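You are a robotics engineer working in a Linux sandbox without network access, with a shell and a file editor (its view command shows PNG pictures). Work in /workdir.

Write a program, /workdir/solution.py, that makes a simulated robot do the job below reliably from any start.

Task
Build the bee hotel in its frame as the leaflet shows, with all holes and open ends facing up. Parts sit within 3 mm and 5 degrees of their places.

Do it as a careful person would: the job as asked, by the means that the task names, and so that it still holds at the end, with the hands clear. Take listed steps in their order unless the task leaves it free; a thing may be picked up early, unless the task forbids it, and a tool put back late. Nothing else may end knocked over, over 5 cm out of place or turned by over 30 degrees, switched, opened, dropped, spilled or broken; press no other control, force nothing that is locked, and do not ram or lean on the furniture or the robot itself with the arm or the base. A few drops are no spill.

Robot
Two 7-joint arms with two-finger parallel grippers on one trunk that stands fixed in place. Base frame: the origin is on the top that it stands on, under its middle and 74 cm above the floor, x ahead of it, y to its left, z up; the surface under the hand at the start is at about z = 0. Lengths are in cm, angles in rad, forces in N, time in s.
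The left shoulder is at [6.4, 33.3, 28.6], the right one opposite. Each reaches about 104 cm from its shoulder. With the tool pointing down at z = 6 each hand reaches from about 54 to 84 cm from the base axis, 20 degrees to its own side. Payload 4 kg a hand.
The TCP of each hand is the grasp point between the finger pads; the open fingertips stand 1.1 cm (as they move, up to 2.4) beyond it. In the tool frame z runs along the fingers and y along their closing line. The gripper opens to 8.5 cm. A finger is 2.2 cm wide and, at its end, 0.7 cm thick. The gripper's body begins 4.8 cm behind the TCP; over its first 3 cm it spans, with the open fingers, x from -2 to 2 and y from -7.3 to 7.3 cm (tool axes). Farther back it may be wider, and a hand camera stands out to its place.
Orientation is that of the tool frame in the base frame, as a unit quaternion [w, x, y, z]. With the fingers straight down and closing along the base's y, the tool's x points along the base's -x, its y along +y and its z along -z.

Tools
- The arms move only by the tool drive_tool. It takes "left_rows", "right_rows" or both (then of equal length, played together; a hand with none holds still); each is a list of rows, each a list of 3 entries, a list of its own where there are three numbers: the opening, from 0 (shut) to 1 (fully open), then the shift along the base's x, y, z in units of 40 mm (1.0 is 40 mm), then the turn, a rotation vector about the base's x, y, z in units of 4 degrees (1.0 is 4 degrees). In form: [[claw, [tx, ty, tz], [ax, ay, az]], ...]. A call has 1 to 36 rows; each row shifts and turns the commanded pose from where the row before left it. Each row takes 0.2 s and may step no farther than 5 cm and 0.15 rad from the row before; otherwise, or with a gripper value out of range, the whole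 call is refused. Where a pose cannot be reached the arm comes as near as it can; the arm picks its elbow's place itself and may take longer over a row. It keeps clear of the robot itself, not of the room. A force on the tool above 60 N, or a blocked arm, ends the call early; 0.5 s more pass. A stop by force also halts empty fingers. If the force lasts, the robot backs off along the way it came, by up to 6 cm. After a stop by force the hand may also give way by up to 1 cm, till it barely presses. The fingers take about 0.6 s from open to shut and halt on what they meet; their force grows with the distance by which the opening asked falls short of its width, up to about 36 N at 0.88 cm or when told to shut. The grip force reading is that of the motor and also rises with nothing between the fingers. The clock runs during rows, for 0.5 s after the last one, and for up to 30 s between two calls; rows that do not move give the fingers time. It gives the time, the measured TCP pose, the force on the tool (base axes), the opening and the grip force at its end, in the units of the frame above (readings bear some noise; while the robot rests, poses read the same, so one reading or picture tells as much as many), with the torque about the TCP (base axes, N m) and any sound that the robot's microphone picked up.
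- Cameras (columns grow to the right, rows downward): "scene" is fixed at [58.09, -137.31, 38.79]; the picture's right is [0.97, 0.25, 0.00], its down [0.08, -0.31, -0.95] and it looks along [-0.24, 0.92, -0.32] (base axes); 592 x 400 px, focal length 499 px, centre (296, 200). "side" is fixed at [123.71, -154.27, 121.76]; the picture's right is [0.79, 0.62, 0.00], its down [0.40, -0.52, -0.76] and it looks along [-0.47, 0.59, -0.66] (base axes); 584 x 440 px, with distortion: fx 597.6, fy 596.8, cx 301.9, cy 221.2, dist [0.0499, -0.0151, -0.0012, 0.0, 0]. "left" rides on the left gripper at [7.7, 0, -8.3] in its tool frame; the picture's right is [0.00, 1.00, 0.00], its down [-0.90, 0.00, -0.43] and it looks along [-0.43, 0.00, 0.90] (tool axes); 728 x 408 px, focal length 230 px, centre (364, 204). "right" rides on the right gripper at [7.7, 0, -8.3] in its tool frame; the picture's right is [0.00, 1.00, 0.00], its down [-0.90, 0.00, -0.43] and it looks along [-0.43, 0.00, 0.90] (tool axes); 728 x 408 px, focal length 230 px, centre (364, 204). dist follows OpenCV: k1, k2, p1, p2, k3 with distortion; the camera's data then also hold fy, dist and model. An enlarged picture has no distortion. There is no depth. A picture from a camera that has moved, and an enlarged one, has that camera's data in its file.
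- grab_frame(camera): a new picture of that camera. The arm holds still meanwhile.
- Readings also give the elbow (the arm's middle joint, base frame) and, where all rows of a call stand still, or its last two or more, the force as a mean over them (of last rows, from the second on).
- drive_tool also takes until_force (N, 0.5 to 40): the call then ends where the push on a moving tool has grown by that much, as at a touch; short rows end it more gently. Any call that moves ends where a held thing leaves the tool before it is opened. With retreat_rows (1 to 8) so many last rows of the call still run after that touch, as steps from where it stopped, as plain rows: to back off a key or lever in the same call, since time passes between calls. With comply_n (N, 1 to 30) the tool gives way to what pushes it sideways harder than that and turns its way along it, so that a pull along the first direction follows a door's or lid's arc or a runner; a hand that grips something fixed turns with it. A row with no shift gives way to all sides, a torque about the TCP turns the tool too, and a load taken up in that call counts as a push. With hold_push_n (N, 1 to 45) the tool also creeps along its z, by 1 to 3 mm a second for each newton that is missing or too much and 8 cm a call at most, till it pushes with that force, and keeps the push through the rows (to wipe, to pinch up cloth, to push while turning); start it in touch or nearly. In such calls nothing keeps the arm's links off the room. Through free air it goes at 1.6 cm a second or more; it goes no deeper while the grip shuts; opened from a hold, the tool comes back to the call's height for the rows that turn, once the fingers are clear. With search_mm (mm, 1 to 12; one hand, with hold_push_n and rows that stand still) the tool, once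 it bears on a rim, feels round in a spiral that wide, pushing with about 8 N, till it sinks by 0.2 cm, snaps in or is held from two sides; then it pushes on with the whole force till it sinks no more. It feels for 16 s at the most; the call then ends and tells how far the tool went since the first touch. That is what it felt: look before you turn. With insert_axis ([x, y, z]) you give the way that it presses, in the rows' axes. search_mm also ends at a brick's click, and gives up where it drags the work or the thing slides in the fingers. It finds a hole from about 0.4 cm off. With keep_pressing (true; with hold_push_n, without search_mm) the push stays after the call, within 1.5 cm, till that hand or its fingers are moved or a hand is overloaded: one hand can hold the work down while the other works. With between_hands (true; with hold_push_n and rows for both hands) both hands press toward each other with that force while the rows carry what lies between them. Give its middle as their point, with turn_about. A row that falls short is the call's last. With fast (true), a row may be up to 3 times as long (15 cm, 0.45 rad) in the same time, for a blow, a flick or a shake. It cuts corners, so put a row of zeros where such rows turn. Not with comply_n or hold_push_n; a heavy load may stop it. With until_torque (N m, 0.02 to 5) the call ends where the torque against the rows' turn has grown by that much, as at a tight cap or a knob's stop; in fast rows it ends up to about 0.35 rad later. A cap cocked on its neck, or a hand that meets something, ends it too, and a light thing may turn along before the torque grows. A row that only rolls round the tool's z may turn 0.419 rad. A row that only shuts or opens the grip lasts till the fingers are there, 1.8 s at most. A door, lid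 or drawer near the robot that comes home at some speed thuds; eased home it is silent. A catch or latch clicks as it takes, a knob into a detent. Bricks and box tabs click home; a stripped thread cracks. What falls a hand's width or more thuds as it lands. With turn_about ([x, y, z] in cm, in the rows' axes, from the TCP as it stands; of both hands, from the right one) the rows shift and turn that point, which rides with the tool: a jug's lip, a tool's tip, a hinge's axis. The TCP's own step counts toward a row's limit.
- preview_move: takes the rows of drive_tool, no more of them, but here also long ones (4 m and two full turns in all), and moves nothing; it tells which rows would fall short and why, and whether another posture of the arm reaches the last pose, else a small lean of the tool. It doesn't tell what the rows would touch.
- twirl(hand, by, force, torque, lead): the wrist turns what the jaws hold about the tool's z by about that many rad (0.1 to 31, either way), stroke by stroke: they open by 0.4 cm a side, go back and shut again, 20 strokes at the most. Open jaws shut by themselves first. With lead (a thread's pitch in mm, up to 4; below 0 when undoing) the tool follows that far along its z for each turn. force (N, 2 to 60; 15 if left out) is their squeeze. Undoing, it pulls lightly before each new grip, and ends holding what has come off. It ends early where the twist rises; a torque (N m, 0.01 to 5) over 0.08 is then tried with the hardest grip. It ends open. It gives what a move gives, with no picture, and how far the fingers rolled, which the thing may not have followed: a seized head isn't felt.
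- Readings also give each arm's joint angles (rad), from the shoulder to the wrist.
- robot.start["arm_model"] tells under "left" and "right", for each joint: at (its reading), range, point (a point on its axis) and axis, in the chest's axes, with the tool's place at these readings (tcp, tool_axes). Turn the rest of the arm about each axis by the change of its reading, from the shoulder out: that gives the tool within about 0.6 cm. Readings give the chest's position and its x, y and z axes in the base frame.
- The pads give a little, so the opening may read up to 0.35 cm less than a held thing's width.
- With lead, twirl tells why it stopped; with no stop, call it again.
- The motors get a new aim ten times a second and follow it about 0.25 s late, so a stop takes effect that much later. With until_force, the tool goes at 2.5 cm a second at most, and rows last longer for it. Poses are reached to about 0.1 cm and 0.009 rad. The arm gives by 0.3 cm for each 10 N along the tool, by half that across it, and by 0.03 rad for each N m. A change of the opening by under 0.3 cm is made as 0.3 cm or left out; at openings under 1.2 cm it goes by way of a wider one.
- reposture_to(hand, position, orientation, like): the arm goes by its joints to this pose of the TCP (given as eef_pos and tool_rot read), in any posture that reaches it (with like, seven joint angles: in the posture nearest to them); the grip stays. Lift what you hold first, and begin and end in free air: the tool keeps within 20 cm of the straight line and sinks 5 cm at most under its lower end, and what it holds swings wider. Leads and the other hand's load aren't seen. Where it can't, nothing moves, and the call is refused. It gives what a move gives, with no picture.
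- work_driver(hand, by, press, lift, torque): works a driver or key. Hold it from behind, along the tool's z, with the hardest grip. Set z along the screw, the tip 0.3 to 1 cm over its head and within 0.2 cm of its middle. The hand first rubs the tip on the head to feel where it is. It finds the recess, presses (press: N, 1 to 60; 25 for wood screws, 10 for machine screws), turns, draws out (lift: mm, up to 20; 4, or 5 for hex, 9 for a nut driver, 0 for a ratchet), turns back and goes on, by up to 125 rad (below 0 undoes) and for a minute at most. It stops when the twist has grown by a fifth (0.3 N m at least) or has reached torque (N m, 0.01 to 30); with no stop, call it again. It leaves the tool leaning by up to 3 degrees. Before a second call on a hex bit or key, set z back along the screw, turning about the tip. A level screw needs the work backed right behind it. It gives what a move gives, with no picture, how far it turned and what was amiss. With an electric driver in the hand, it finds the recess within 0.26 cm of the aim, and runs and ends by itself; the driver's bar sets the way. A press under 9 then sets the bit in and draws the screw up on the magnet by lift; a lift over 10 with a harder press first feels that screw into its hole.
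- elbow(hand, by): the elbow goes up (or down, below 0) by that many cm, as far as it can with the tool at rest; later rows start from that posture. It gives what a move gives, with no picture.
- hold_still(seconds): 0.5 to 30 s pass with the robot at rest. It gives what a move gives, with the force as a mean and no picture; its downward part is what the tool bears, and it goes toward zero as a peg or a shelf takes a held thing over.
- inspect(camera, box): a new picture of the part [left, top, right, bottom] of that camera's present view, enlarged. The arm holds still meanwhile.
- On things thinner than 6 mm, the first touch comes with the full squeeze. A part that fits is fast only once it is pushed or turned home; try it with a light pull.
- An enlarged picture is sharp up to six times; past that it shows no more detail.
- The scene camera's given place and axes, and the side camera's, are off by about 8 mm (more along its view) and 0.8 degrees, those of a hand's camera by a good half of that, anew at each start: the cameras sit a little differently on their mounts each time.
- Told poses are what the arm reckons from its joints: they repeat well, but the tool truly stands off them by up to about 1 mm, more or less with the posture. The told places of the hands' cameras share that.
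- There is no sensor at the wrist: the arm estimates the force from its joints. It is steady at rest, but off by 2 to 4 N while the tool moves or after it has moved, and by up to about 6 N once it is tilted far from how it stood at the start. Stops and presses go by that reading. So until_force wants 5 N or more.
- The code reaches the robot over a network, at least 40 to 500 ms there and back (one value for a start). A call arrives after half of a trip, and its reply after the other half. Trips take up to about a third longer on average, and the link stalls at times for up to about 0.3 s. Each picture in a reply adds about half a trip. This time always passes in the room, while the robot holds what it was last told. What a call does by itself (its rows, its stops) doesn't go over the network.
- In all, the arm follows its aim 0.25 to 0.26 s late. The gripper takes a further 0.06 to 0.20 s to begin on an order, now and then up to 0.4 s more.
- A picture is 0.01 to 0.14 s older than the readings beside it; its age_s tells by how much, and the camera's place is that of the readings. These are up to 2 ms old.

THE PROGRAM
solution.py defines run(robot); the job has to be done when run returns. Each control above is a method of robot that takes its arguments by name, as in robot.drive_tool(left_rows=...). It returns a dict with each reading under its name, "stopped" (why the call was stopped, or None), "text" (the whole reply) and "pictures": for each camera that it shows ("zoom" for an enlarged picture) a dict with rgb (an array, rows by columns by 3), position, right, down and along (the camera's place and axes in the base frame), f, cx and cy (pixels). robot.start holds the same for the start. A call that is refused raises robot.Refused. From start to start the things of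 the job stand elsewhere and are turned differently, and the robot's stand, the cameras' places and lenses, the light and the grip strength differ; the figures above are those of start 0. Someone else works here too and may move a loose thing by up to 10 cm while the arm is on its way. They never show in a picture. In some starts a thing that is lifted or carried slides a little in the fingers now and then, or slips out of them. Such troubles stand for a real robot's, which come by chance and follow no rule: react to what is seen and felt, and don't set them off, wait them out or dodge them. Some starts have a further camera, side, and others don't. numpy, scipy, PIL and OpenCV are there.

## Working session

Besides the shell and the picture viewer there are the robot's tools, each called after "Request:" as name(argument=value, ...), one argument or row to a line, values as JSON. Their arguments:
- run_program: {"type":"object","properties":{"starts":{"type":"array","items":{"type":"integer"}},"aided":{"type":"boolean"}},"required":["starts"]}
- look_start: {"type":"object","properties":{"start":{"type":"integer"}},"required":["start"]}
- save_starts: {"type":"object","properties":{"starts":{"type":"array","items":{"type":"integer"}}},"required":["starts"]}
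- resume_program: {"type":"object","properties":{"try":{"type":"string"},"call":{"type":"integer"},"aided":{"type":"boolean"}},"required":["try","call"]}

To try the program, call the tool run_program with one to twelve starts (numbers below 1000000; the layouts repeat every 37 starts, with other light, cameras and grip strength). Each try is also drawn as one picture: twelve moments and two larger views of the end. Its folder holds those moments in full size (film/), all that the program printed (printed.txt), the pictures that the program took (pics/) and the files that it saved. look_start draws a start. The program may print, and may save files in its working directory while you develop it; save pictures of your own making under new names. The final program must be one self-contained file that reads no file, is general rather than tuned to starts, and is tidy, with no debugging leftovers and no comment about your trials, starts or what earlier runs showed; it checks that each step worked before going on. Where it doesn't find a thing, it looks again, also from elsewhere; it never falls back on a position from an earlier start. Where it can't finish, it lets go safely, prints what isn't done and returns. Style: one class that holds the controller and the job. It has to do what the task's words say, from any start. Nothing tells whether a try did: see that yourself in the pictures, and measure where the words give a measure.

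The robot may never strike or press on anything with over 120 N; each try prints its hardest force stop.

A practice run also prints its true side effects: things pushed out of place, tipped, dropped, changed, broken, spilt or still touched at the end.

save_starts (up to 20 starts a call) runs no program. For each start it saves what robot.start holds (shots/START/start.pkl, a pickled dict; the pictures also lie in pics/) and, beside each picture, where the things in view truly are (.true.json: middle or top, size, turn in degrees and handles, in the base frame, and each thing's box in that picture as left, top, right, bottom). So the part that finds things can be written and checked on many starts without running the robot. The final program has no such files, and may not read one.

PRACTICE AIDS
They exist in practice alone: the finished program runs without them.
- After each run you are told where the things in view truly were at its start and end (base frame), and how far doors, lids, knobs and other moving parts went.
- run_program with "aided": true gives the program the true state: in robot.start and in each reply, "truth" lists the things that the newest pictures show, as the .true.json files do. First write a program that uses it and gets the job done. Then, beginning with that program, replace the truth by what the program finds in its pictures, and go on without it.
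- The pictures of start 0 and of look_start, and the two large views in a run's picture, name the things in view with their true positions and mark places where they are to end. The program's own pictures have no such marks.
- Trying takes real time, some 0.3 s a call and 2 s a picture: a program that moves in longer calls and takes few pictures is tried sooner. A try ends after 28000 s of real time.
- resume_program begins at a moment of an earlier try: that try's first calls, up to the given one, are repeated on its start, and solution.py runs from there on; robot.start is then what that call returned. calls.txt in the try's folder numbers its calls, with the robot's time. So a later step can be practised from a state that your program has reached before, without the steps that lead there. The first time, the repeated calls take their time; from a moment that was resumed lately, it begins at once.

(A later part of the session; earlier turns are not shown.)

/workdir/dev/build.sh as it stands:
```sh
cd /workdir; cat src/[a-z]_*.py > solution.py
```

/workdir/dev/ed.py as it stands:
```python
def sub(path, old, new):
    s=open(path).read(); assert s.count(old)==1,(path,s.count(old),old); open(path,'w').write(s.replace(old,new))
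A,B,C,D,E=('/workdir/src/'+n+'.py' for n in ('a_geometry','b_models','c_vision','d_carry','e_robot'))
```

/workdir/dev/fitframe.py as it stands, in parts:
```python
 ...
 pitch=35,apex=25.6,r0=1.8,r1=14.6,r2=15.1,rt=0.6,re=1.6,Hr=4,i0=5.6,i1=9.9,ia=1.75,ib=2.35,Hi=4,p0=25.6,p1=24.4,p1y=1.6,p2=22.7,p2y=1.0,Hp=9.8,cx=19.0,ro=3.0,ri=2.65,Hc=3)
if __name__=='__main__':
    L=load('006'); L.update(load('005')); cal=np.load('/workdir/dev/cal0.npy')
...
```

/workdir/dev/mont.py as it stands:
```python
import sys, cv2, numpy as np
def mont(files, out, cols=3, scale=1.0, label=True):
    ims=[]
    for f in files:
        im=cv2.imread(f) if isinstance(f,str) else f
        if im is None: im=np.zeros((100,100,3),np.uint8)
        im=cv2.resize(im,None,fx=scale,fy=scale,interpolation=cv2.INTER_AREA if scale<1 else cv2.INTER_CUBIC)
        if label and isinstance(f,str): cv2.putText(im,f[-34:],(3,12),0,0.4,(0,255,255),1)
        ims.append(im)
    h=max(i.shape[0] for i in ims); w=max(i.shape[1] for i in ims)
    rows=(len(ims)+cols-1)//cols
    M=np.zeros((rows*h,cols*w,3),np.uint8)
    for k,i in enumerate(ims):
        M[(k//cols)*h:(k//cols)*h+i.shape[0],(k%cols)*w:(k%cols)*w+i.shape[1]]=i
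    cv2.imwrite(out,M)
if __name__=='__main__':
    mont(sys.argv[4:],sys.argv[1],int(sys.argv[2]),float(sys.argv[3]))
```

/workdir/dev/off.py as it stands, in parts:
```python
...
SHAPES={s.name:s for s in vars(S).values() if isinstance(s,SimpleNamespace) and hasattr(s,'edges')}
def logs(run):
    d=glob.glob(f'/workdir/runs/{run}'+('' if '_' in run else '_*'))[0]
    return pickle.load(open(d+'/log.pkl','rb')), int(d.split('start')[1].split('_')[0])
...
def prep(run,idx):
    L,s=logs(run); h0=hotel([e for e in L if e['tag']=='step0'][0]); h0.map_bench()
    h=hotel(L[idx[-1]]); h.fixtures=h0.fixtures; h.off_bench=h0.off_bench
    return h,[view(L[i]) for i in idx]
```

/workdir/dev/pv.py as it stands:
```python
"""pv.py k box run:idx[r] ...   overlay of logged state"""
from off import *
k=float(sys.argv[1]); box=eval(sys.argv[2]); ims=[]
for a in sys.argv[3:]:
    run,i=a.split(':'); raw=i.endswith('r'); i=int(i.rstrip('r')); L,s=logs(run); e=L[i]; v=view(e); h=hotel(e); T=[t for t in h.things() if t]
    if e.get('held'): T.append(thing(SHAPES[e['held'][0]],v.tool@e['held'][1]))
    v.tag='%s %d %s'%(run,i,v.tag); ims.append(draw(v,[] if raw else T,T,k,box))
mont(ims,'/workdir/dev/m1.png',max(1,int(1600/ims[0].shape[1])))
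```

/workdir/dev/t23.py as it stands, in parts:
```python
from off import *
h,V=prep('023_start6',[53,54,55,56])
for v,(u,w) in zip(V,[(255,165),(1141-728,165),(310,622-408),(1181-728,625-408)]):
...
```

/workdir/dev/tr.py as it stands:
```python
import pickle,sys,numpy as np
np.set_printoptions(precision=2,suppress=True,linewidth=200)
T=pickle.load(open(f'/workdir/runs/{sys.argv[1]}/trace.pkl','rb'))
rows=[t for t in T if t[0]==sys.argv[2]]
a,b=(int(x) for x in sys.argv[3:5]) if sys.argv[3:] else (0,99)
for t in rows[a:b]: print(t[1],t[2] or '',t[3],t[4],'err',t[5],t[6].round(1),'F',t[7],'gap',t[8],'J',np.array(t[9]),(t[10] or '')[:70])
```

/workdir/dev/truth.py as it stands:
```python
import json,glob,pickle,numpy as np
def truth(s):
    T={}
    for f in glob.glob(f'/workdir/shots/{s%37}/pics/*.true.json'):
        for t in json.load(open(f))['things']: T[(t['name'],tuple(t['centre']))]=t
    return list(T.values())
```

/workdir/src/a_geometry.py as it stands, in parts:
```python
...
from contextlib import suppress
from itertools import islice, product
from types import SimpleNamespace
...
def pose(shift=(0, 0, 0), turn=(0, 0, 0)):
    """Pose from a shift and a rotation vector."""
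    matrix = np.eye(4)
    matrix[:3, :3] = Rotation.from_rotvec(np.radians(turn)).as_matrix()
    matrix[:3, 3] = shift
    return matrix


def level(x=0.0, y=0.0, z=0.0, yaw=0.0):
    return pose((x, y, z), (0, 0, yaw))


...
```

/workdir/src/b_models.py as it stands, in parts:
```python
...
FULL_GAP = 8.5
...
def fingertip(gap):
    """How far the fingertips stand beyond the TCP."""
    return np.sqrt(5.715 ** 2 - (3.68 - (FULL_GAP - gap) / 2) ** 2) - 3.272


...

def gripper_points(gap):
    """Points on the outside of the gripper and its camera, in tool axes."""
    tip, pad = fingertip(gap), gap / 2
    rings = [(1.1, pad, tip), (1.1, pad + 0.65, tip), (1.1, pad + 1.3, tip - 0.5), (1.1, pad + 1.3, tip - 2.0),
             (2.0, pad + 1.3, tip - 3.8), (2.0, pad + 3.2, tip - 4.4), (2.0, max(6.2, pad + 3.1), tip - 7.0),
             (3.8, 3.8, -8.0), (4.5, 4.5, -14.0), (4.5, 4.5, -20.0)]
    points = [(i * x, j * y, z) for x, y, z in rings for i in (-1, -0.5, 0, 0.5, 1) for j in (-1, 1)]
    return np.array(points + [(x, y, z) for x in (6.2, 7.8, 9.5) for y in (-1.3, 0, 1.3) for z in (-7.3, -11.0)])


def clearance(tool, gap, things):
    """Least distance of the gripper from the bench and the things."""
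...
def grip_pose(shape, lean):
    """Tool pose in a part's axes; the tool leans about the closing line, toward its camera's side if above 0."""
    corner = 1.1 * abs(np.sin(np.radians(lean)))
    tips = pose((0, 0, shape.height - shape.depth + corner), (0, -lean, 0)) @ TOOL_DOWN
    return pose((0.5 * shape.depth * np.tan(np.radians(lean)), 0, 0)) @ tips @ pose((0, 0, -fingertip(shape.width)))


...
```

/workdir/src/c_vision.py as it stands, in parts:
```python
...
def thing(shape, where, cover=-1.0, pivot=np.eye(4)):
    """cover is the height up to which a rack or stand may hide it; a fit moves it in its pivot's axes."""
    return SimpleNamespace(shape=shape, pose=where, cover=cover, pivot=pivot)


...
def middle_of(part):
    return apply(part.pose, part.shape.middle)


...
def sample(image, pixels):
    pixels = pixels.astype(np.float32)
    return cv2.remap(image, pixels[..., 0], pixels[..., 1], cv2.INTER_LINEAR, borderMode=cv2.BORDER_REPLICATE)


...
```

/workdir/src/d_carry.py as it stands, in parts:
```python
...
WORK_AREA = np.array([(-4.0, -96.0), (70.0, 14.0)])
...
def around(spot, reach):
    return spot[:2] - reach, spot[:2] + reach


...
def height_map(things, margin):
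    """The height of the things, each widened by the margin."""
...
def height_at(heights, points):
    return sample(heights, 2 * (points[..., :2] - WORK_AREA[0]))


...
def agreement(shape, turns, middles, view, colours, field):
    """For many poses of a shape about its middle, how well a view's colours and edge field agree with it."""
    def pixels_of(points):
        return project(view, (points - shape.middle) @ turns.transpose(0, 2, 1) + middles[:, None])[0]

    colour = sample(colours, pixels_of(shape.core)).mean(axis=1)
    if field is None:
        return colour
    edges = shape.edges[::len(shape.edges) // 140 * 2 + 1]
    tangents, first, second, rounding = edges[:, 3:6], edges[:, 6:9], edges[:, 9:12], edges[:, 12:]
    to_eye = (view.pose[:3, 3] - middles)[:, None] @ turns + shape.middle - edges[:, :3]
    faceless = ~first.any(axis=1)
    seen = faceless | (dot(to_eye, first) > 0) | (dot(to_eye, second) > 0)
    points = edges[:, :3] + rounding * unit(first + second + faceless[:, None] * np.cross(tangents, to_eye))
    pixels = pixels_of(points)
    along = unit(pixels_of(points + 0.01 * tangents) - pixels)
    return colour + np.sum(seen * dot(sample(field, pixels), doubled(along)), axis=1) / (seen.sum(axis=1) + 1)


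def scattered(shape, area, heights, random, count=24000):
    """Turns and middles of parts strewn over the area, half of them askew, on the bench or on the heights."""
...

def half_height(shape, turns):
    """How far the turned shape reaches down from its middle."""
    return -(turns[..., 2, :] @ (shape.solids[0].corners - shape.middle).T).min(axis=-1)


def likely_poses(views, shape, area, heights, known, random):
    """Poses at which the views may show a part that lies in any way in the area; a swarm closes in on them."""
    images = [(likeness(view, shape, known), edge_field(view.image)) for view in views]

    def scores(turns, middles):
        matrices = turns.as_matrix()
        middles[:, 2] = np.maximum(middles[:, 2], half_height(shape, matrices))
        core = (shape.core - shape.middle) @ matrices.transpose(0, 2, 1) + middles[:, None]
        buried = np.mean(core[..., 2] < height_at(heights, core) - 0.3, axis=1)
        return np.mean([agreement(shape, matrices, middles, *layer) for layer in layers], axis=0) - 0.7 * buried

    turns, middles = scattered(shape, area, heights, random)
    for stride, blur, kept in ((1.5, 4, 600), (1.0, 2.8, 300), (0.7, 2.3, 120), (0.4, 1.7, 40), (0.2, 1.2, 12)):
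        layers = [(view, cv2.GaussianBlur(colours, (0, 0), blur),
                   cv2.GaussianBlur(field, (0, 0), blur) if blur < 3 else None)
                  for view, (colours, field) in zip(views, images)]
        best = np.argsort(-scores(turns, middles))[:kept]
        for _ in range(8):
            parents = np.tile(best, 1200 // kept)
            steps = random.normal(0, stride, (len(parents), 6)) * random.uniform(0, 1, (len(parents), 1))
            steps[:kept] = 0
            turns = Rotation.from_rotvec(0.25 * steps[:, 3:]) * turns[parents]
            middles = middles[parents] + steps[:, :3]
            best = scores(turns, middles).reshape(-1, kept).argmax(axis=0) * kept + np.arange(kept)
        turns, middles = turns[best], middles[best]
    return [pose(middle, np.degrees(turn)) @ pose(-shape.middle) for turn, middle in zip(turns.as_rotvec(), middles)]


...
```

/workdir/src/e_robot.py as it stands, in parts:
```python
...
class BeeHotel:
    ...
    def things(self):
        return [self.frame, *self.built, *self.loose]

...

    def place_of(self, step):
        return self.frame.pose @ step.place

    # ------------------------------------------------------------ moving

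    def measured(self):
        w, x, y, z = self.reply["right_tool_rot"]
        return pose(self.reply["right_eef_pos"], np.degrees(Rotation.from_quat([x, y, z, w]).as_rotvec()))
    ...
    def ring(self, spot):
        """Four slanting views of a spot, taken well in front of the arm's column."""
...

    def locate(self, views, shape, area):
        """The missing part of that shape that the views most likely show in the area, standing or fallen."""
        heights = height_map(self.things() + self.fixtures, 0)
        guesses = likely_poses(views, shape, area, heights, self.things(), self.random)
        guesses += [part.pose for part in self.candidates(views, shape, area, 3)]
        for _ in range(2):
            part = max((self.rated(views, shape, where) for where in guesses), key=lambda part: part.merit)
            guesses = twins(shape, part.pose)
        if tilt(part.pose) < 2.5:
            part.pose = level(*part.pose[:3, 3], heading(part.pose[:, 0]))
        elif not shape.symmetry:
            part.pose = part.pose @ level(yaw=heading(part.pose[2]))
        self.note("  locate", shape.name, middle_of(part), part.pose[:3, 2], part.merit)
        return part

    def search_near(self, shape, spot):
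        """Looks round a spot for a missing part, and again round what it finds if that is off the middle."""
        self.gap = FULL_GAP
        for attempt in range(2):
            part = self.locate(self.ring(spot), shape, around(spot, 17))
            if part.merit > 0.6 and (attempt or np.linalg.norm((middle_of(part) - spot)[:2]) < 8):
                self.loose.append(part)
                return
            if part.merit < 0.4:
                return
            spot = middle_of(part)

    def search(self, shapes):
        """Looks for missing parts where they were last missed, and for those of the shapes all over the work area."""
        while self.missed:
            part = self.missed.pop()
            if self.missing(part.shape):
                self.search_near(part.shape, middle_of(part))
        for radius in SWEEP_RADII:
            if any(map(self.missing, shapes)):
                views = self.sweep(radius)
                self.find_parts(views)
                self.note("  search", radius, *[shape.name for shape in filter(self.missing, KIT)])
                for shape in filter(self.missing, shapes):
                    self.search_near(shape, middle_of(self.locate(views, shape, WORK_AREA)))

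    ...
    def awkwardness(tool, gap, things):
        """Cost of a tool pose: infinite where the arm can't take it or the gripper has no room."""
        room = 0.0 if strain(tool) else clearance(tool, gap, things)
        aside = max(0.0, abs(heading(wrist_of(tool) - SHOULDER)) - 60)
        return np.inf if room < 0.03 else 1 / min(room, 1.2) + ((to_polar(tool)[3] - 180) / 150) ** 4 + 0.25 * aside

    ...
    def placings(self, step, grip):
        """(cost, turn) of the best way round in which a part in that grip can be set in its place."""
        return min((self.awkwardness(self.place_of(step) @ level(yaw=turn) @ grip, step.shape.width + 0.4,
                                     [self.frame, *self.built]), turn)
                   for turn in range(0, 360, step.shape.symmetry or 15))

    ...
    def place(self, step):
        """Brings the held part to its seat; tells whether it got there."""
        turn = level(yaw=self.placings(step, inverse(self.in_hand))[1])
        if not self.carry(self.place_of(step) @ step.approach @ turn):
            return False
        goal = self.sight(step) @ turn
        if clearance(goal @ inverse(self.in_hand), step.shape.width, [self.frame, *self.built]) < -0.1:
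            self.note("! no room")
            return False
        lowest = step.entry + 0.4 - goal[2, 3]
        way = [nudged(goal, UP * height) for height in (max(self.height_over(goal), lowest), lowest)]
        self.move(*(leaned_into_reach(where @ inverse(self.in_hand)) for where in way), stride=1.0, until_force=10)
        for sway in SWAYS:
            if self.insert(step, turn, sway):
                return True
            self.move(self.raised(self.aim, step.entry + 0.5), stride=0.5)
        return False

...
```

View /workdir/dev/m1.png

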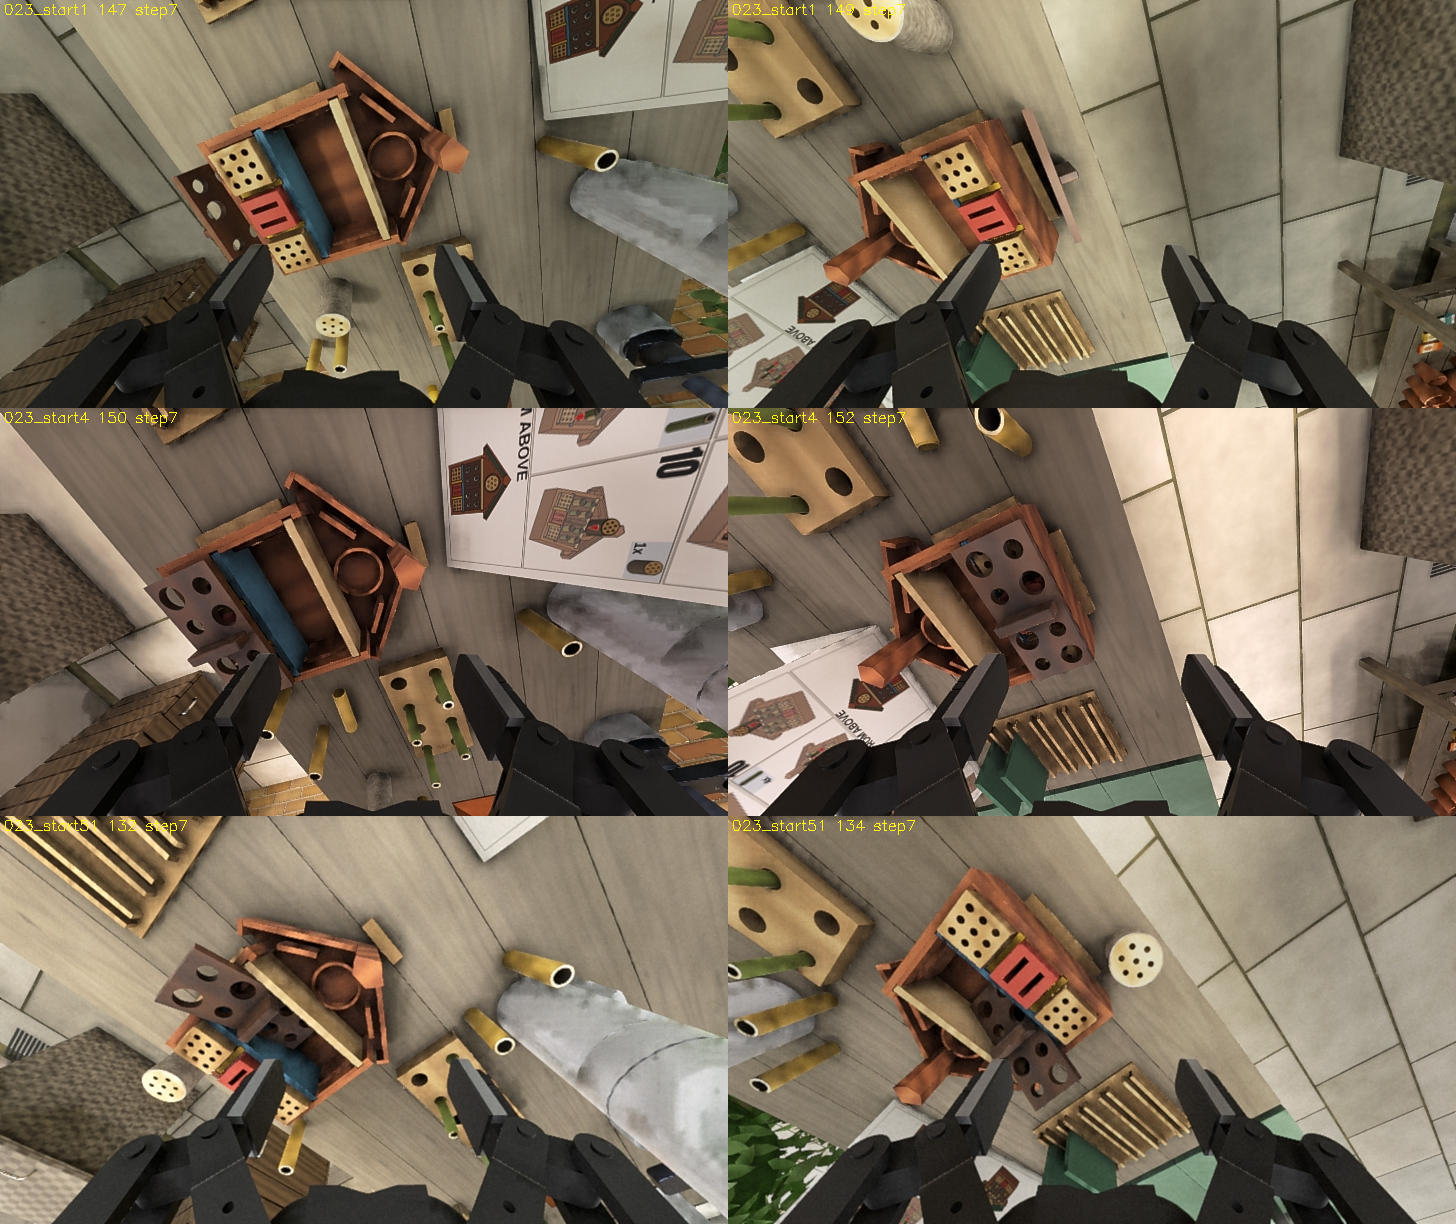

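```bash
cd /workdir/dev; cat > e3.py <<'E'
from ed import *
sub(D,'''def half_height(shape, turns):''','''def tumbled(part, heights, random, count=8000):
    """Turns and middles of parts that fell from the part's pose, onto the bench or the heights, and tipped a little."""
    size = random.uniform(0.1, 1, (count, 1))
    tips = Rotation.from_rotvec(size * random.normal(0, (0.8, 0.8, 0.4), (count, 3)))
    turns = tips * Rotation.from_matrix(part.pose[:3, :3])
    places = middle_of(part)[:2] + size * random.normal(0, 5, (count, 2))
    rests = height_at(heights, places[None])[0] + half_height(part.shape, turns.as_matrix())
    return turns, np.c_[places, np.where(random.integers(0, 2, count), rests, random.uniform(0, 11, count))]


def half_height(shape, turns):''')
sub(D,'''def likely_poses(views, shape, area, heights, known, random):
    """Poses at which the views may show a part that lies in any way in the area; a swarm closes in on them."""
''','''def likely_poses(views, shape, swarm, heights, known, random):
    """Poses at which the views may show a part; a swarm closes in on them, a large one first by colour alone."""
''')
sub(D,'''    turns, middles = scattered(shape, area, heights, random)
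    for stride, blur, kept in ((1.5, 4, 600), (1.0, 2.8, 300), (0.7, 2.3, 120), (0.4, 1.7, 40), (0.2, 1.2, 12)):
''','''    turns, middles = swarm
    stages = [(1.5, 4, 600)] * (len(middles) > 10000) + [(1.0, 2.8, 300), (0.7, 2.3, 120), (0.4, 1.7, 40), (0.2, 1.2, 12)]
    for stride, blur, kept in stages:
''')
sub(E,'''    def locate(self, views, shape, area):
        """The missing part of that shape that the views most likely show in the area, standing or fallen."""
        heights = height_map(self.things() + self.fixtures, 0)
        guesses = likely_poses(views, shape, area, heights, self.things(), self.random)
''','''    def locate(self, views, shape, last=None):
        """The missing part of that shape that the views most likely show, anywhere or near where it last was."""
        heights = height_map(self.things() + self.fixtures, 0)
        area = around(middle_of(last), 17) if last else WORK_AREA
        swarms = [scattered(shape, area, heights, self.random)]
        if last:
            swarms.append(tumbled(last, heights, self.random))
        guesses = [where for swarm in swarms
                   for where in likely_poses(views, shape, swarm, heights, self.things(), self.random)]
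''')
sub(E,'''    def search_near(self, shape, spot):
        """Looks round a spot for a missing part, and again round what it finds if that is off the middle."""
        self.gap = FULL_GAP
        for attempt in range(2):
            part = self.locate(self.ring(spot), shape, around(spot, 17))
            if part.merit > 0.6 and (attempt or np.linalg.norm((middle_of(part) - spot)[:2]) < 8):
                self.loose.append(part)
                return
            if part.merit < 0.4:
                return
            spot = middle_of(part)
''','''    def search_near(self, last):
        """Looks round where a missing part last was, and again round what it finds if that is off the middle."""
        self.gap = FULL_GAP
        for attempt in range(2):
            part = self.locate(self.ring(middle_of(last)), last.shape, last)
            if part.merit > 0.6 and (attempt or np.linalg.norm((middle_of(part) - middle_of(last))[:2]) < 8):
                self.loose.append(part)
                return
            if part.merit < 0.4:
                return
            last = part
''')
sub(E,'self.search_near(part.shape, middle_of(part))','self.search_near(part)')
sub(E,'self.search_near(shape, middle_of(self.locate(views, shape, WORK_AREA)))','self.search_near(self.locate(views, shape))')
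E
python e3.py; sh build.sh; cat > t24.py <<'E'
from off import *
from multiprocessing import Pool
cv2.setNumThreads(1)
C=[('023_start1',147,(58.4,-48.2,3.4)),('023_start4',150,(49.7,-48.9,10.3)),('023_start51',132,(32.1,-58.7,7.0)),('023_start6',206,(52.1,-52.2,1.45)),('023_start6',53,(44.8,-68.6,.4)),('023_start6',577,None),('023_start6',275,(25.9,-39,3)),('023_start6',333,(31.6,-43.5,4.8)),('023_start6',154,(20.9,-43.4,2.5)),('023_start6',237,(35.1,-50.3,9.25))]
def f(a):
    (run,i,tr),seed=a
    L,s=logs(run); h,V=prep(run,range(i,i+4)); h.random=np.random.default_rng(seed)
    e=next(L[j] for j in range(i,0,-1) if L[j]['held']); last=thing(SHAPES[e['held'][0]],e['tool']@e['held'][1])
    n=[l for l in open(f'/workdir/runs/{run}/notes.txt') if 'FORCED' in l and abs(int(l.split('#')[1])-i)<3][0]
    last.pose[:3,3]=[float(x) for x in n[n.index('[')+1:n.index(']')].split()]
    t=time.time(); p=h.locate(V,last.shape,last)
    return '%s %d %s %s %s %.2f  true %s %.0fs'%(run,i,last.shape.name,middle_of(p).round(1),p.pose[:3,2].round(2),p.merit,tr,time.time()-t)
if __name__=='__main__':
    with Pool(4) as P: print('\n'.join(P.map(f,[(c,s) for c in C for s in (0,1)])))
E
nproc; OMP_NUM_THREADS=1 OPENBLAS_NUM_THREADS=1 python t24.py
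```

```text
2
023_start1 147 lacewing block [ 49.6 -53.3  10.2] [-0.07  0.98 -0.16] 0.60  true (58.4, -48.2, 3.4) 32s
023_start1 147 lacewing block [ 49.7 -54.4  11. ] [-0.06  0.94 -0.34] 0.46  true (58.4, -48.2, 3.4) 31s
023_start4 150 lacewing block [ 34.2 -49.3   6.7] [-0.03 -0.76 -0.65] 0.41  true (49.7, -48.9, 10.3) 35s
023_start4 150 lacewing block [ 34.1 -48.8   7.4] [-0.29 -0.9  -0.31] 0.40  true (49.7, -48.9, 10.3) 32s
023_start51 132 lacewing block [ 22.7 -57.2   5.6] [-0.62  0.77  0.16] 0.29  true (32.1, -58.7, 7.0) 31s
023_start51 132 lacewing block [ 38.9 -58.   11.3] [ 0.02  1.   -0.02] 0.61  true (32.1, -58.7, 7.0) 32s
023_start6 206 lacewing block [ 46.1 -54.4  10.3] [-0.96 -0.1   0.26] 0.51  true (52.1, -52.2, 1.45) 32s
023_start6 206 lacewing block [ 45.  -59.2  11.4] [-0.12  0.99 -0.12] 0.54  true (52.1, -52.2, 1.45) 31s
023_start6 53 plain shelf [ 33.4 -83.2   2.2] [ 1.   -0.    0.02] 0.78  true (44.8, -68.6, 0.4) 23s
023_start6 53 plain shelf [ 33.4 -82.7   2.2] [ 1.   -0.    0.02] 0.74  true (44.8, -68.6, 0.4) 24s
023_start6 577 thin cane [ 25.5 -39.    3.1] [0.02 0.91 0.42] 0.82  true None 26s
023_start6 577 thin cane [ 25.5 -39.    3.1] [0.02 0.91 0.42] 0.82  true None 28s
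023_start6 275 thick cane [ 25.9 -38.9   3.1] [0.01 0.91 0.42] 1.00  true (25.9, -39, 3) 29s
023_start6 275 thick cane [ 25.9 -38.9   3.1] [0.   0.91 0.42] 1.01  true (25.9, -39, 3) 32s
023_start6 333 thin cane [ 25.6 -39.1   3.2] [0.03 0.91 0.42] 0.83  true (31.6, -43.5, 4.8) 26s
023_start6 333 thin cane [ 25.6 -39.1   3.2] [0.03 0.91 0.42] 0.84  true (31.6, -43.5, 4.8) 27s
023_start6 154 drilled block [ 20.9 -43.4   2.5] [0.19 0.98 0.01] 0.75  true (20.9, -43.4, 2.5) 26s
023_start6 154 drilled block [ 20.9 -43.4   2.5] [0.2  0.98 0.01] 0.76  true (20.9, -43.4, 2.5) 21s
023_start6 237 cane plate [ 43.5 -35.9   7.9] [-0.93 -0.   -0.37] 0.40  true (35.1, -50.3, 9.25) 15s
023_start6 237 cane plate [ 42.9 -35.6   9.1] [-0.93 -0.03 -0.37] 0.41  true (35.1, -50.3, 9.25) 12s
```

```bash
cd /workdir/dev; python - <<'E'
s=open('t24.py').read()
s=s.replace("e=next(L[j] for j in range(i,0,-1) if L[j]['held']); last=thing(SHAPES[e['held'][0]],e['tool']@e['held'][1])","st=h.steps[int(L[i]['tag'][4:])]; last=thing(st.shape,h.place_of(st)@level(yaw=10))")
s=s.replace("Pool(4)","Pool(2)").replace(",('023_start6',275,(25.9,-39,3)),('023_start6',333,(31.6,-43.5,4.8)),('023_start6',154,(20.9,-43.4,2.5))","")
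open('t24.py','w').write(s)
E
OMP_NUM_THREADS=1 OPENBLAS_NUM_THREADS=1 python t24.py;  python pv.py 1 None 023_start6:577r 023_start6:578r 023_start6:579r 023_start6:580r
```

```text
023_start1 147 cane plate [ 60.5 -32.5   8.4] [ 0.97 -0.    0.23] 0.36  true (58.4, -48.2, 3.4) 12s
023_start1 147 cane plate [ 57.2 -48.1   3.7] [ 0.96 -0.05 -0.27] 0.89  true (58.4, -48.2, 3.4) 15s
023_start4 150 cane plate [ 49.7 -48.9   9.1] [0. 0. 1.] 0.95  true (49.7, -48.9, 10.3) 14s
023_start4 150 cane plate [ 49.7 -48.9   9.1] [0. 0. 1.] 0.95  true (49.7, -48.9, 10.3) 12s
023_start51 132 cane plate [ 32.  -58.8   5.9] [-0.    0.49  0.87] 0.83  true (32.1, -58.7, 7.0) 12s
023_start51 132 cane plate [ 32.  -58.8   5.9] [-0.    0.49  0.87] 0.83  true (32.1, -58.7, 7.0) 12s
023_start6 206 cane plate [ 52.1 -52.2   1.5] [ 0.23 -0.    0.97] 0.77  true (52.1, -52.2, 1.45) 15s
023_start6 206 cane plate [ 52.1 -52.2   1.5] [ 0.23 -0.    0.97] 0.77  true (52.1, -52.2, 1.45) 12s
023_start6 53 divider [ 44.3 -70.1   1.1] [-0.02  1.    0.01] 0.89  true (44.8, -68.6, 0.4) 7s
023_start6 53 divider [ 44.3 -70.1   1.1] [-0.02  1.    0.  ] 0.89  true (44.8, -68.6, 0.4) 7s
023_start6 577 log [ 46.8 -38.2   5.5] [ 0.12  0.99 -0.1 ] 0.44  true None 9s
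023_start6 577 log [ 46.8 -38.2   5.5] [ 0.12  0.99 -0.1 ] 0.44  true None 9s
023_start6 237 thick cane [ 35.1 -50.3   9.2] [ 0.01 -0.94  0.34] 1.01  true (35.1, -50.3, 9.25) 13s
023_start6 237 thick cane [ 35.1 -50.3   9.3] [ 0.01 -0.94  0.34] 1.02  true (35.1, -50.3, 9.25) 14s
```

View /workdir/dev/m1.png

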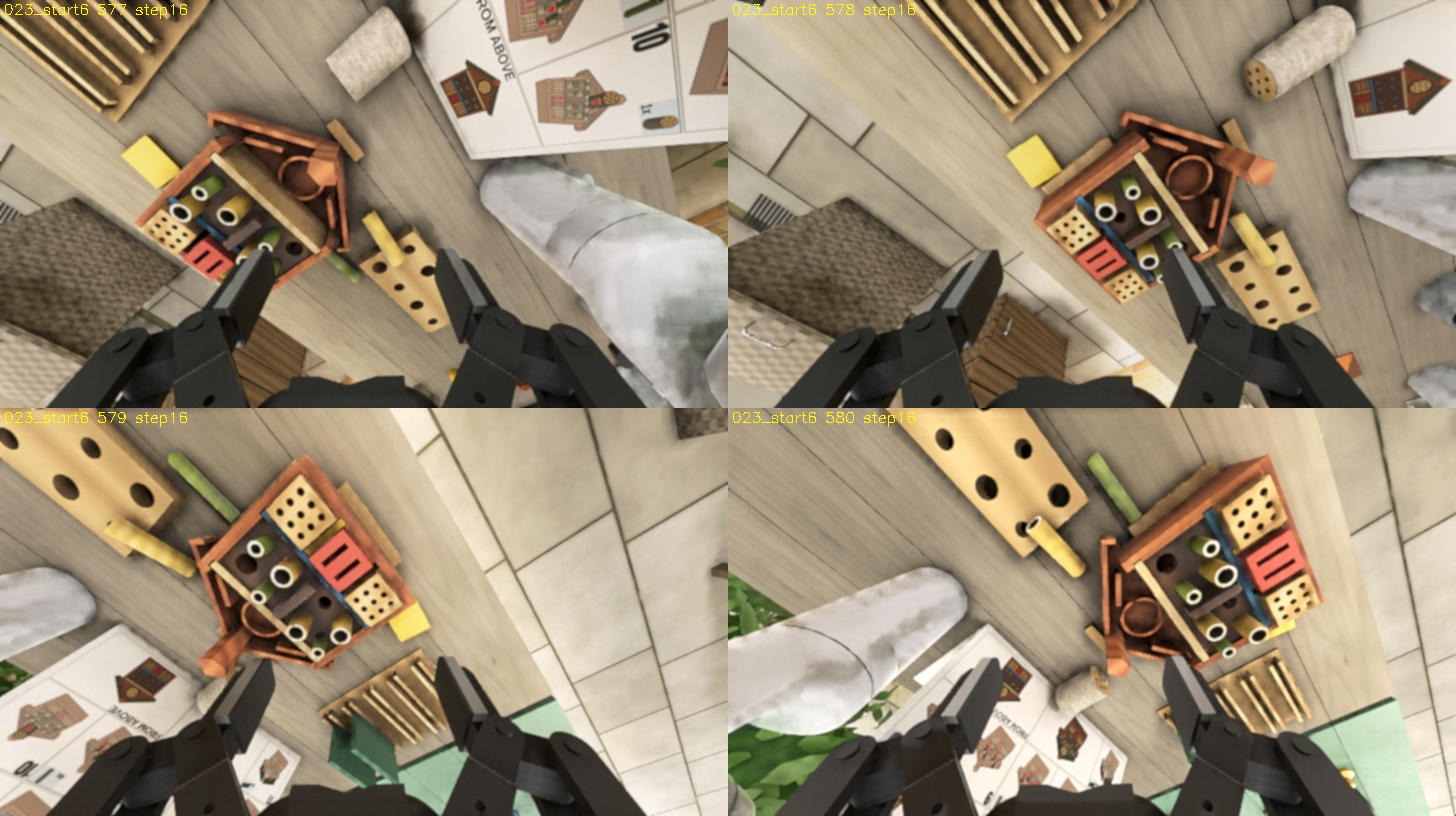

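```bash
cd /workdir/dev; python tr.py 023_start6 step10 17 27 | cut -c1-260; awk '/== step 13/,/== step 14/' ../runs/023_start6/notes.txt | sed 's/  */ /g' | grep -v 'across\|in hand\|frame' | cut -c1-130 | head -40
```

```text
11 {'until_force': 12} 1698.5 [25.74, -38.34, 7.85] err [-0.1  -0.08  4.15] [ 0.2 -0.1  0.2] F [-0.7, -1.3, 1.0] gap 3.64 J [ 1.01  0.71  0.44  2.5   0.67  0.56 -2.85] stopped in row 5 (right hand): the force on the tool changed by as muc
2  1700.3 [25.9, -38.15, 9.27] err [0.08 0.11 0.01] [-0.1 -0.  -0.4] F [-1.3, -0.9, 0.2] gap 3.64 J [ 1.04  0.66  0.49  2.48  0.6   0.61 -2.75] 
5  1704.4 [25.92, -38.82, 13.58] err [0.06 0.08 0.01] [-0.3 -0.  -0.4] F [-2.6, -1.0, 0.5] gap 6.43 J [ 1.05  0.49  0.51  2.47  0.6   0.78 -2.67] 
3 {'until_force': 15} 1707.8 [25.75, -38.97, 9.26] err [-0.06 -0.03  0.05] [-0.   0.1  0. ] F [-1.5, -1.5, 2.1] gap 3.64 J [ 1.04  0.67  0.51  2.5   0.63  0.58 -2.75] 
10 {'until_force': 12} 1710.0 [25.76, -39.03, 7.31] err [-0.06 -0.09  3.24] [ 0.4  0.9 -0. ] F [-1.6, -2.0, 3.7] gap 3.64 J [ 1.07  0.76  0.58  2.51  0.56  0.47 -2.67] stopped in row 6 (right hand): the force on the tool changed by as muc
3  1712.0 [25.9, -38.82, 9.13] err [ 0.09  0.12 -0.08] [-0.3 -0.3  0. ] F [-1.3, -1.7, 0.8] gap 3.64 J [ 1.11  0.7   0.61  2.5   0.56  0.54 -2.67] 
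43  1725.2 [26.01, -38.12, 13.51] err [ 0.17  0.13 -0.06] [ 0.4  0.2 -0.5] F [-2.4, -1.5, 1.3] gap 6.43 J [0.69 0.46 0.02 2.44 0.72 0.93 0.24] 
3 {'until_force': 15} 1728.6 [25.9, -38.16, 8.99] err [ 0.04  0.05 -0.12] [ 0.5 -0.2 -0.3] F [-2.0, -1.3, 1.6] gap 3.64 J [0.72 0.63 0.05 2.47 0.83 0.78 0.07] 
11 {'until_force': 12} 1730.6 [25.86, -38.16, 7.28] err [-0.    0.05  3.7 ] [ 0.8  0.2 -0.4] F [-3.0, -2.2, 4.4] gap 3.64 J [0.73 0.69 0.07 2.48 0.87 0.72 0.01] stopped in row 5 (right hand): the force on the tool changed by as muc
3  1732.6 [25.95, -38.19, 9.07] err [ 0.09  0.02 -0.04] [-0.4 -0.2  0.1] F [-2.0, -2.2, 0.2] gap 3.64 J [0.73 0.64 0.05 2.47 0.83 0.79 0.06] 
== step 13 t 2187.30 #355
! rescue thin cane 0.72 [ 30.03 -28.67 0. ] [ 24.42 10.22 8.4 124.78 0. -0. ] #355
 seen thin cane [-0.07 -0.01 0. ] (0.80,59) #356
 seen thin cane [-0.05 0.06 0. ] (0.95,59) #357
 gap 1.68 #357
! set down [ 37. -34. 0.] [0. 0. 1.] [30.95 -1.99 8.26 31.99 -0.28 0.23] #359
! down 0.72 [ 0.06 0.02 0.05 0.08 0.08 -0.09] #363
! rescue thin cane 0.72 [ 37.06 -33.98 0. ] [ 31.07 -1.81 8.08 301.81 -0. -0. ] #363
 seen thin cane [ 0.04 -0.1 -0. ] (0.63,80) #364
 seen thin cane [ 0.01 -0.07 -0. ] (0.77,80) #365
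 gap 1.68 #365
! set down [ 38. -34. 0.] [0. 0. 1.] [31.98 -1.79 8.05 31.79 -0.27 0.8 ] #367
! down 0.59 [-0.03 -0.07 0. -0.32 -0.09 0.27] #371
! rescue thin cane 0.73 [ 37.97 -34.07 0. ] [ 31.99 -1.92 8.08 301.92 -0. -0. ] #371
 seen thin cane [-0.06 -0.14 0. ] (0.57,80) #372
! unwind [-0.95 0.78 -1.42 2.14 0.91 1.07 1.13] #372
 locate thin cane [ 37.98 -34.18 4.66] [0. 0. 1.] 0.79 #376
! rescue thin cane 0.77 [ 37.98 -34.18 0.2 ] [ 32.01 -2.11 7.55 289.67 -0. -0. ] #376
 seen thin cane [-0.13 0.07 0. ] (0.46,80) #377
 locate thin cane [ 37.85 -34.14 4.75] [ 0. -0. 1.] 0.70 #381
! rescue thin cane 0.74 [ 37.85 -34.14 0.29] [ 31.87 -2.05 8.09 278.65 -0. -0. ] #381
! unwind [-1.33 0.18 -1.63 2.24 0.23 0.92 1.1 ] #381
 seen thin cane [ 0.05 0.1 -0. ] (0.49,80) #382
 locate thin cane [ 37.85 -34.18 4.7 ] [0. 0. 1.] 0.74 #386
! rescue thin cane 0.72 [ 37.85 -34.18 0.24] [ 31.87 -2.12 8.32 209.08 -0. 0. ] #386
 seen thin cane [0.14 0.05 0. ] (0.79,80) #387
 seen thin cane [0.06 0.02 0. ] (0.76,80) #388
 gap 1.68 #388
! set down [ 38. -33. 0.] [0. 0. 1.] [32.02 -0.11 8.17 30.11 -0.42 0.73] #390
! down 0.76 [ 0.04 -0.1 0.14 -0.14 -0.03 -0.09] #394
! rescue thin cane 0.75 [ 38.04 -33.1 0. ] [ 32.04 -0.17 5.7 300.17 -0. -0. ] #394
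 seen thin cane [-0.03 -0.2 0. ] (0.57,80) #395
! unwind [-0.9 0.68 -1.31 2.14 0.82 0.97 1.22] #395
 locate thin cane [ 37.77 -33.25 4.63] [ 0. -0. 1.] 0.80 #399
! rescue thin cane 0.73 [ 37.77 -33.25 0.17] [ 31.77 -0.46 6.34 258.42 -0. 0. ] #399
 seen thin cane [ 0.24 0.01 -0. ] (0.69,80) #400
 seen thin cane [ 0.01 0.05 -0. ] (0.68,80) #401
 gap 1.68 #401
! set down [ 40. -33. 0.] [0. 0. 1.] [34. -0.13 6.27 30.13 -0.48 0.42] #403
! down 0.76 [ 0. 0.08 0.11 0.14 -0.04 0.13] #407
```

```bash
cd /workdir/dev; cat > t25.py <<'E'
from off import *
h,_=prep('024_start77',[20]); h.loose=[]; h.built=[]
out=[]
for k,st in enumerate(h.steps):
    t=time.time()
    best=max((clearance(h.place_of(st)@level(yaw=turn)@level(yaw=g)@grip_pose(st.shape,0),st.shape.width+0.4,[h.frame,*h.built]),turn) for turn in range(0,360,st.shape.symmetry or 15) for g in ((0,90) if st.shape.grip_step==90 else (0,)))
    n=sum(clearance(h.place_of(st)@level(yaw=turn)@grip_pose(st.shape,0),st.shape.width+0.4,[h.frame,*h.built])>0.03 for turn in range(0,360,st.shape.symmetry or 15))
    out.append('%d:%.2f/%d'%(k,best[0],n)); h.built.append(thing(st.shape,h.place_of(st)))
print(*out, len(gripper_points(2.0)))
E
python t25.py; cat > e4.py <<'E'
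from ed import *
sub(B,'''def gripper_points(gap):
    """Points on the outside of the gripper and its camera, in tool axes."""
    tip, pad = fingertip(gap), gap / 2
    rings = [(1.1, pad, tip), (1.1, pad + 0.65, tip), (1.1, pad + 1.3, tip - 0.5), (1.1, pad + 1.3, tip - 2.0),
             (2.0, pad + 1.3, tip - 3.8), (2.0, pad + 3.2, tip - 4.4), (2.0, max(6.2, pad + 3.1), tip - 7.0),
             (3.8, 3.8, -8.0), (4.5, 4.5, -14.0), (4.5, 4.5, -20.0)]
    points = [(i * x, j * y, z) for x, y, z in rings for i in (-1, -0.5, 0, 0.5, 1) for j in (-1, 1)]
    return np.array(points + [(x, y, z) for x in (6.2, 7.8, 9.5) for y in (-1.3, 0, 1.3) for z in (-7.3, -11.0)])
''','''@lru_cache(maxsize=256)
def gripper_points(gap):
    """Points on the outside of the gripper and its camera, in tool axes."""
    tip, pad = fingertip(gap), gap / 2
    sections = np.array([  # half thickness, inner and outer half width, place along the tool
        (1.1, pad, pad + 0.65, tip), (1.1, pad, pad + 1.3, tip - 0.5), (1.1, pad, pad + 1.3, tip - 2.0),
        (2.0, pad, pad + 1.3, tip - 3.8), (2.0, pad, pad + 3.2, tip - 4.4), (2.0, 0, max(6.2, pad + 3.1), tip - 7.0),
        (3.8, 0, 3.8, -8.0), (4.5, 0, 4.5, -14.0), (4.5, 0, 4.5, -20.0)])
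    points = [(x, y, z) for x in (6.2, 7.8, 9.5) for y in (-1.3, 0, 1.3) for z in (-7.3, -9.0, -11.0)]
    for first, second in zip(sections, sections[1:]):
        for x, inner, outer, z in np.linspace(first, second, 1 + int(abs(first[3] - second[3]) / 1.3), endpoint=False):
            outline = [(share * x, outer) for share in (-0.5, 0, 0.5)]
            outline += product((-x, x), np.linspace(inner, outer, 2 + int((outer - inner) / 1.4)))
            points += [(a, side * b, z) for a, b in outline for side in (-1, 1)]
    return np.array(points)
''')
sub(A,'from itertools','from functools import lru_cache\nfrom itertools')
sub(E,'''    def place_of(self, step):
        return self.frame.pose @ step.place
''','''    def place_of(self, step):
        return self.frame.pose @ step.place

    def hotel(self):
        """The frame, and the parts built into it at the places where it holds them."""
        return [self.frame, *(thing(step.shape, self.place_of(step)) for step in self.steps[:len(self.built)])]
''')
sub(E,'''        return min((self.awkwardness(self.place_of(step) @ level(yaw=turn) @ grip, step.shape.width + 0.4,
                                     [self.frame, *self.built]), turn)
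''','''        place, hotel = self.place_of(step), self.hotel()
        return min((self.awkwardness(place @ level(yaw=turn) @ grip, step.shape.width + 0.4, hotel), turn)
''')
sub(E,'step.shape.width, [self.frame, *self.built]) < -0.1','step.shape.width, self.hotel()) < -0.15')
sub(D,'''    """Poses at which the views may show a part; a swarm closes in on them, a large one first by colour alone."""
''','''    """Poses at which the views may show a part; a swarm of turns and middles closes in on them."""
''')
sub(D,'''    stages = [(1.5, 4, 600)] * (len(middles) > 10000) + [(1.0, 2.8, 300), (0.7, 2.3, 120), (0.4, 1.7, 40), (0.2, 1.2, 12)]
    for stride, blur, kept in stages:
        layers = [(view, cv2.GaussianBlur(colours, (0, 0), blur),
                   cv2.GaussianBlur(field, (0, 0), blur) if blur < 3 else None)
                  for view, (colours, field) in zip(views, images)]
        best = np.argsort(-scores(turns, middles))[:kept]
''','''    for stride, blur, kept in ((1.3, 3.2, 600), (1.0, 2.8, 300), (0.7, 2.3, 120), (0.4, 1.7, 40), (0.2, 1.2, 12)):
        layers = [(view, *(cv2.GaussianBlur(image, (0, 0), blur) for image in pair)) for view, pair in zip(views, images)]
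        batches = [scores(turns[i:i + 2000], middles[i:i + 2000]) for i in range(0, len(middles), 2000)]
        best = np.argsort(-np.concatenate(batches))[:kept]
''')
sub(D,'''    colour = sample(colours, pixels_of(shape.core)).mean(axis=1)
    if field is None:
        return colour
''','''    colour = sample(colours, pixels_of(shape.core)).mean(axis=1)
''')
E
python e4.py; sh build.sh; python t25.py; OMP_NUM_THREADS=1 OPENBLAS_NUM_THREADS=1 python t24.py
```

```text
0:1.63/1 1:2.40/2 2:0.80/2 3:0.80/2 4:0.17/2 5:0.17/2 6:0.17/2 7:2.72/2 8:0.35/8 9:0.35/8 10:0.36/24 11:0.36/24 12:0.18/6 13:0.18/6 14:0.23/10 15:0.23/10 16:2.21/18 17:1.65/2 18:1.65/2 118
0:1.63/1 1:2.40/2 2:0.80/2 3:0.80/2 4:0.17/2 5:0.17/2 6:0.17/2 7:2.60/2 8:0.35/8 9:0.35/8 10:0.36/24 11:0.36/24 12:0.18/6 13:0.18/6 14:0.23/10 15:0.23/10 16:2.21/18 17:1.35/2 18:1.35/2 489
023_start1 147 cane plate [ 57.4 -48.    4.7] [ 0.96 -0.06 -0.27] 0.44  true (58.4, -48.2, 3.4) 16s
023_start1 147 cane plate [ 57.2 -48.1   3.7] [ 0.96 -0.05 -0.27] 0.89  true (58.4, -48.2, 3.4) 17s
023_start4 150 cane plate [ 63.2 -59.2   6.3] [-0.73  0.   -0.69] 0.44  true (49.7, -48.9, 10.3) 16s
023_start4 150 cane plate [ 49.7 -48.9   9.1] [0. 0. 1.] 0.95  true (49.7, -48.9, 10.3) 17s
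023_start51 132 cane plate [ 32.  -58.8   5.9] [-0.    0.49  0.87] 0.83  true (32.1, -58.7, 7.0) 16s
023_start51 132 cane plate [ 32.  -58.8   5.9] [-0.    0.49  0.87] 0.83  true (32.1, -58.7, 7.0) 18s
023_start6 206 cane plate [ 52.1 -52.2   1.5] [ 0.23 -0.    0.97] 0.77  true (52.1, -52.2, 1.45) 18s
023_start6 206 cane plate [ 52.1 -52.2   1.5] [ 0.23 -0.    0.97] 0.78  true (52.1, -52.2, 1.45) 16s
023_start6 53 divider [ 44.3 -70.1   1.1] [-0.02  1.    0.  ] 0.89  true (44.8, -68.6, 0.4) 11s
023_start6 53 divider [ 44.3 -70.1   1.1] [-0.02  1.    0.01] 0.89  true (44.8, -68.6, 0.4) 11s
023_start6 577 log [ 13.1 -59.5   2.8] [-1.    0.01 -0.02] 0.91  true None 12s
023_start6 577 log [ 13.1 -59.5   2.8] [-1.    0.01 -0.02] 0.90  true None 14s
023_start6 237 thick cane [ 35.1 -50.3   9.2] [ 0.01 -0.94  0.34] 1.02  true (35.1, -50.3, 9.25) 24s
023_start6 237 thick cane [ 35.1 -50.3   9.2] [ 0.01 -0.94  0.34] 1.00  true (35.1, -50.3, 9.25) 21s
```

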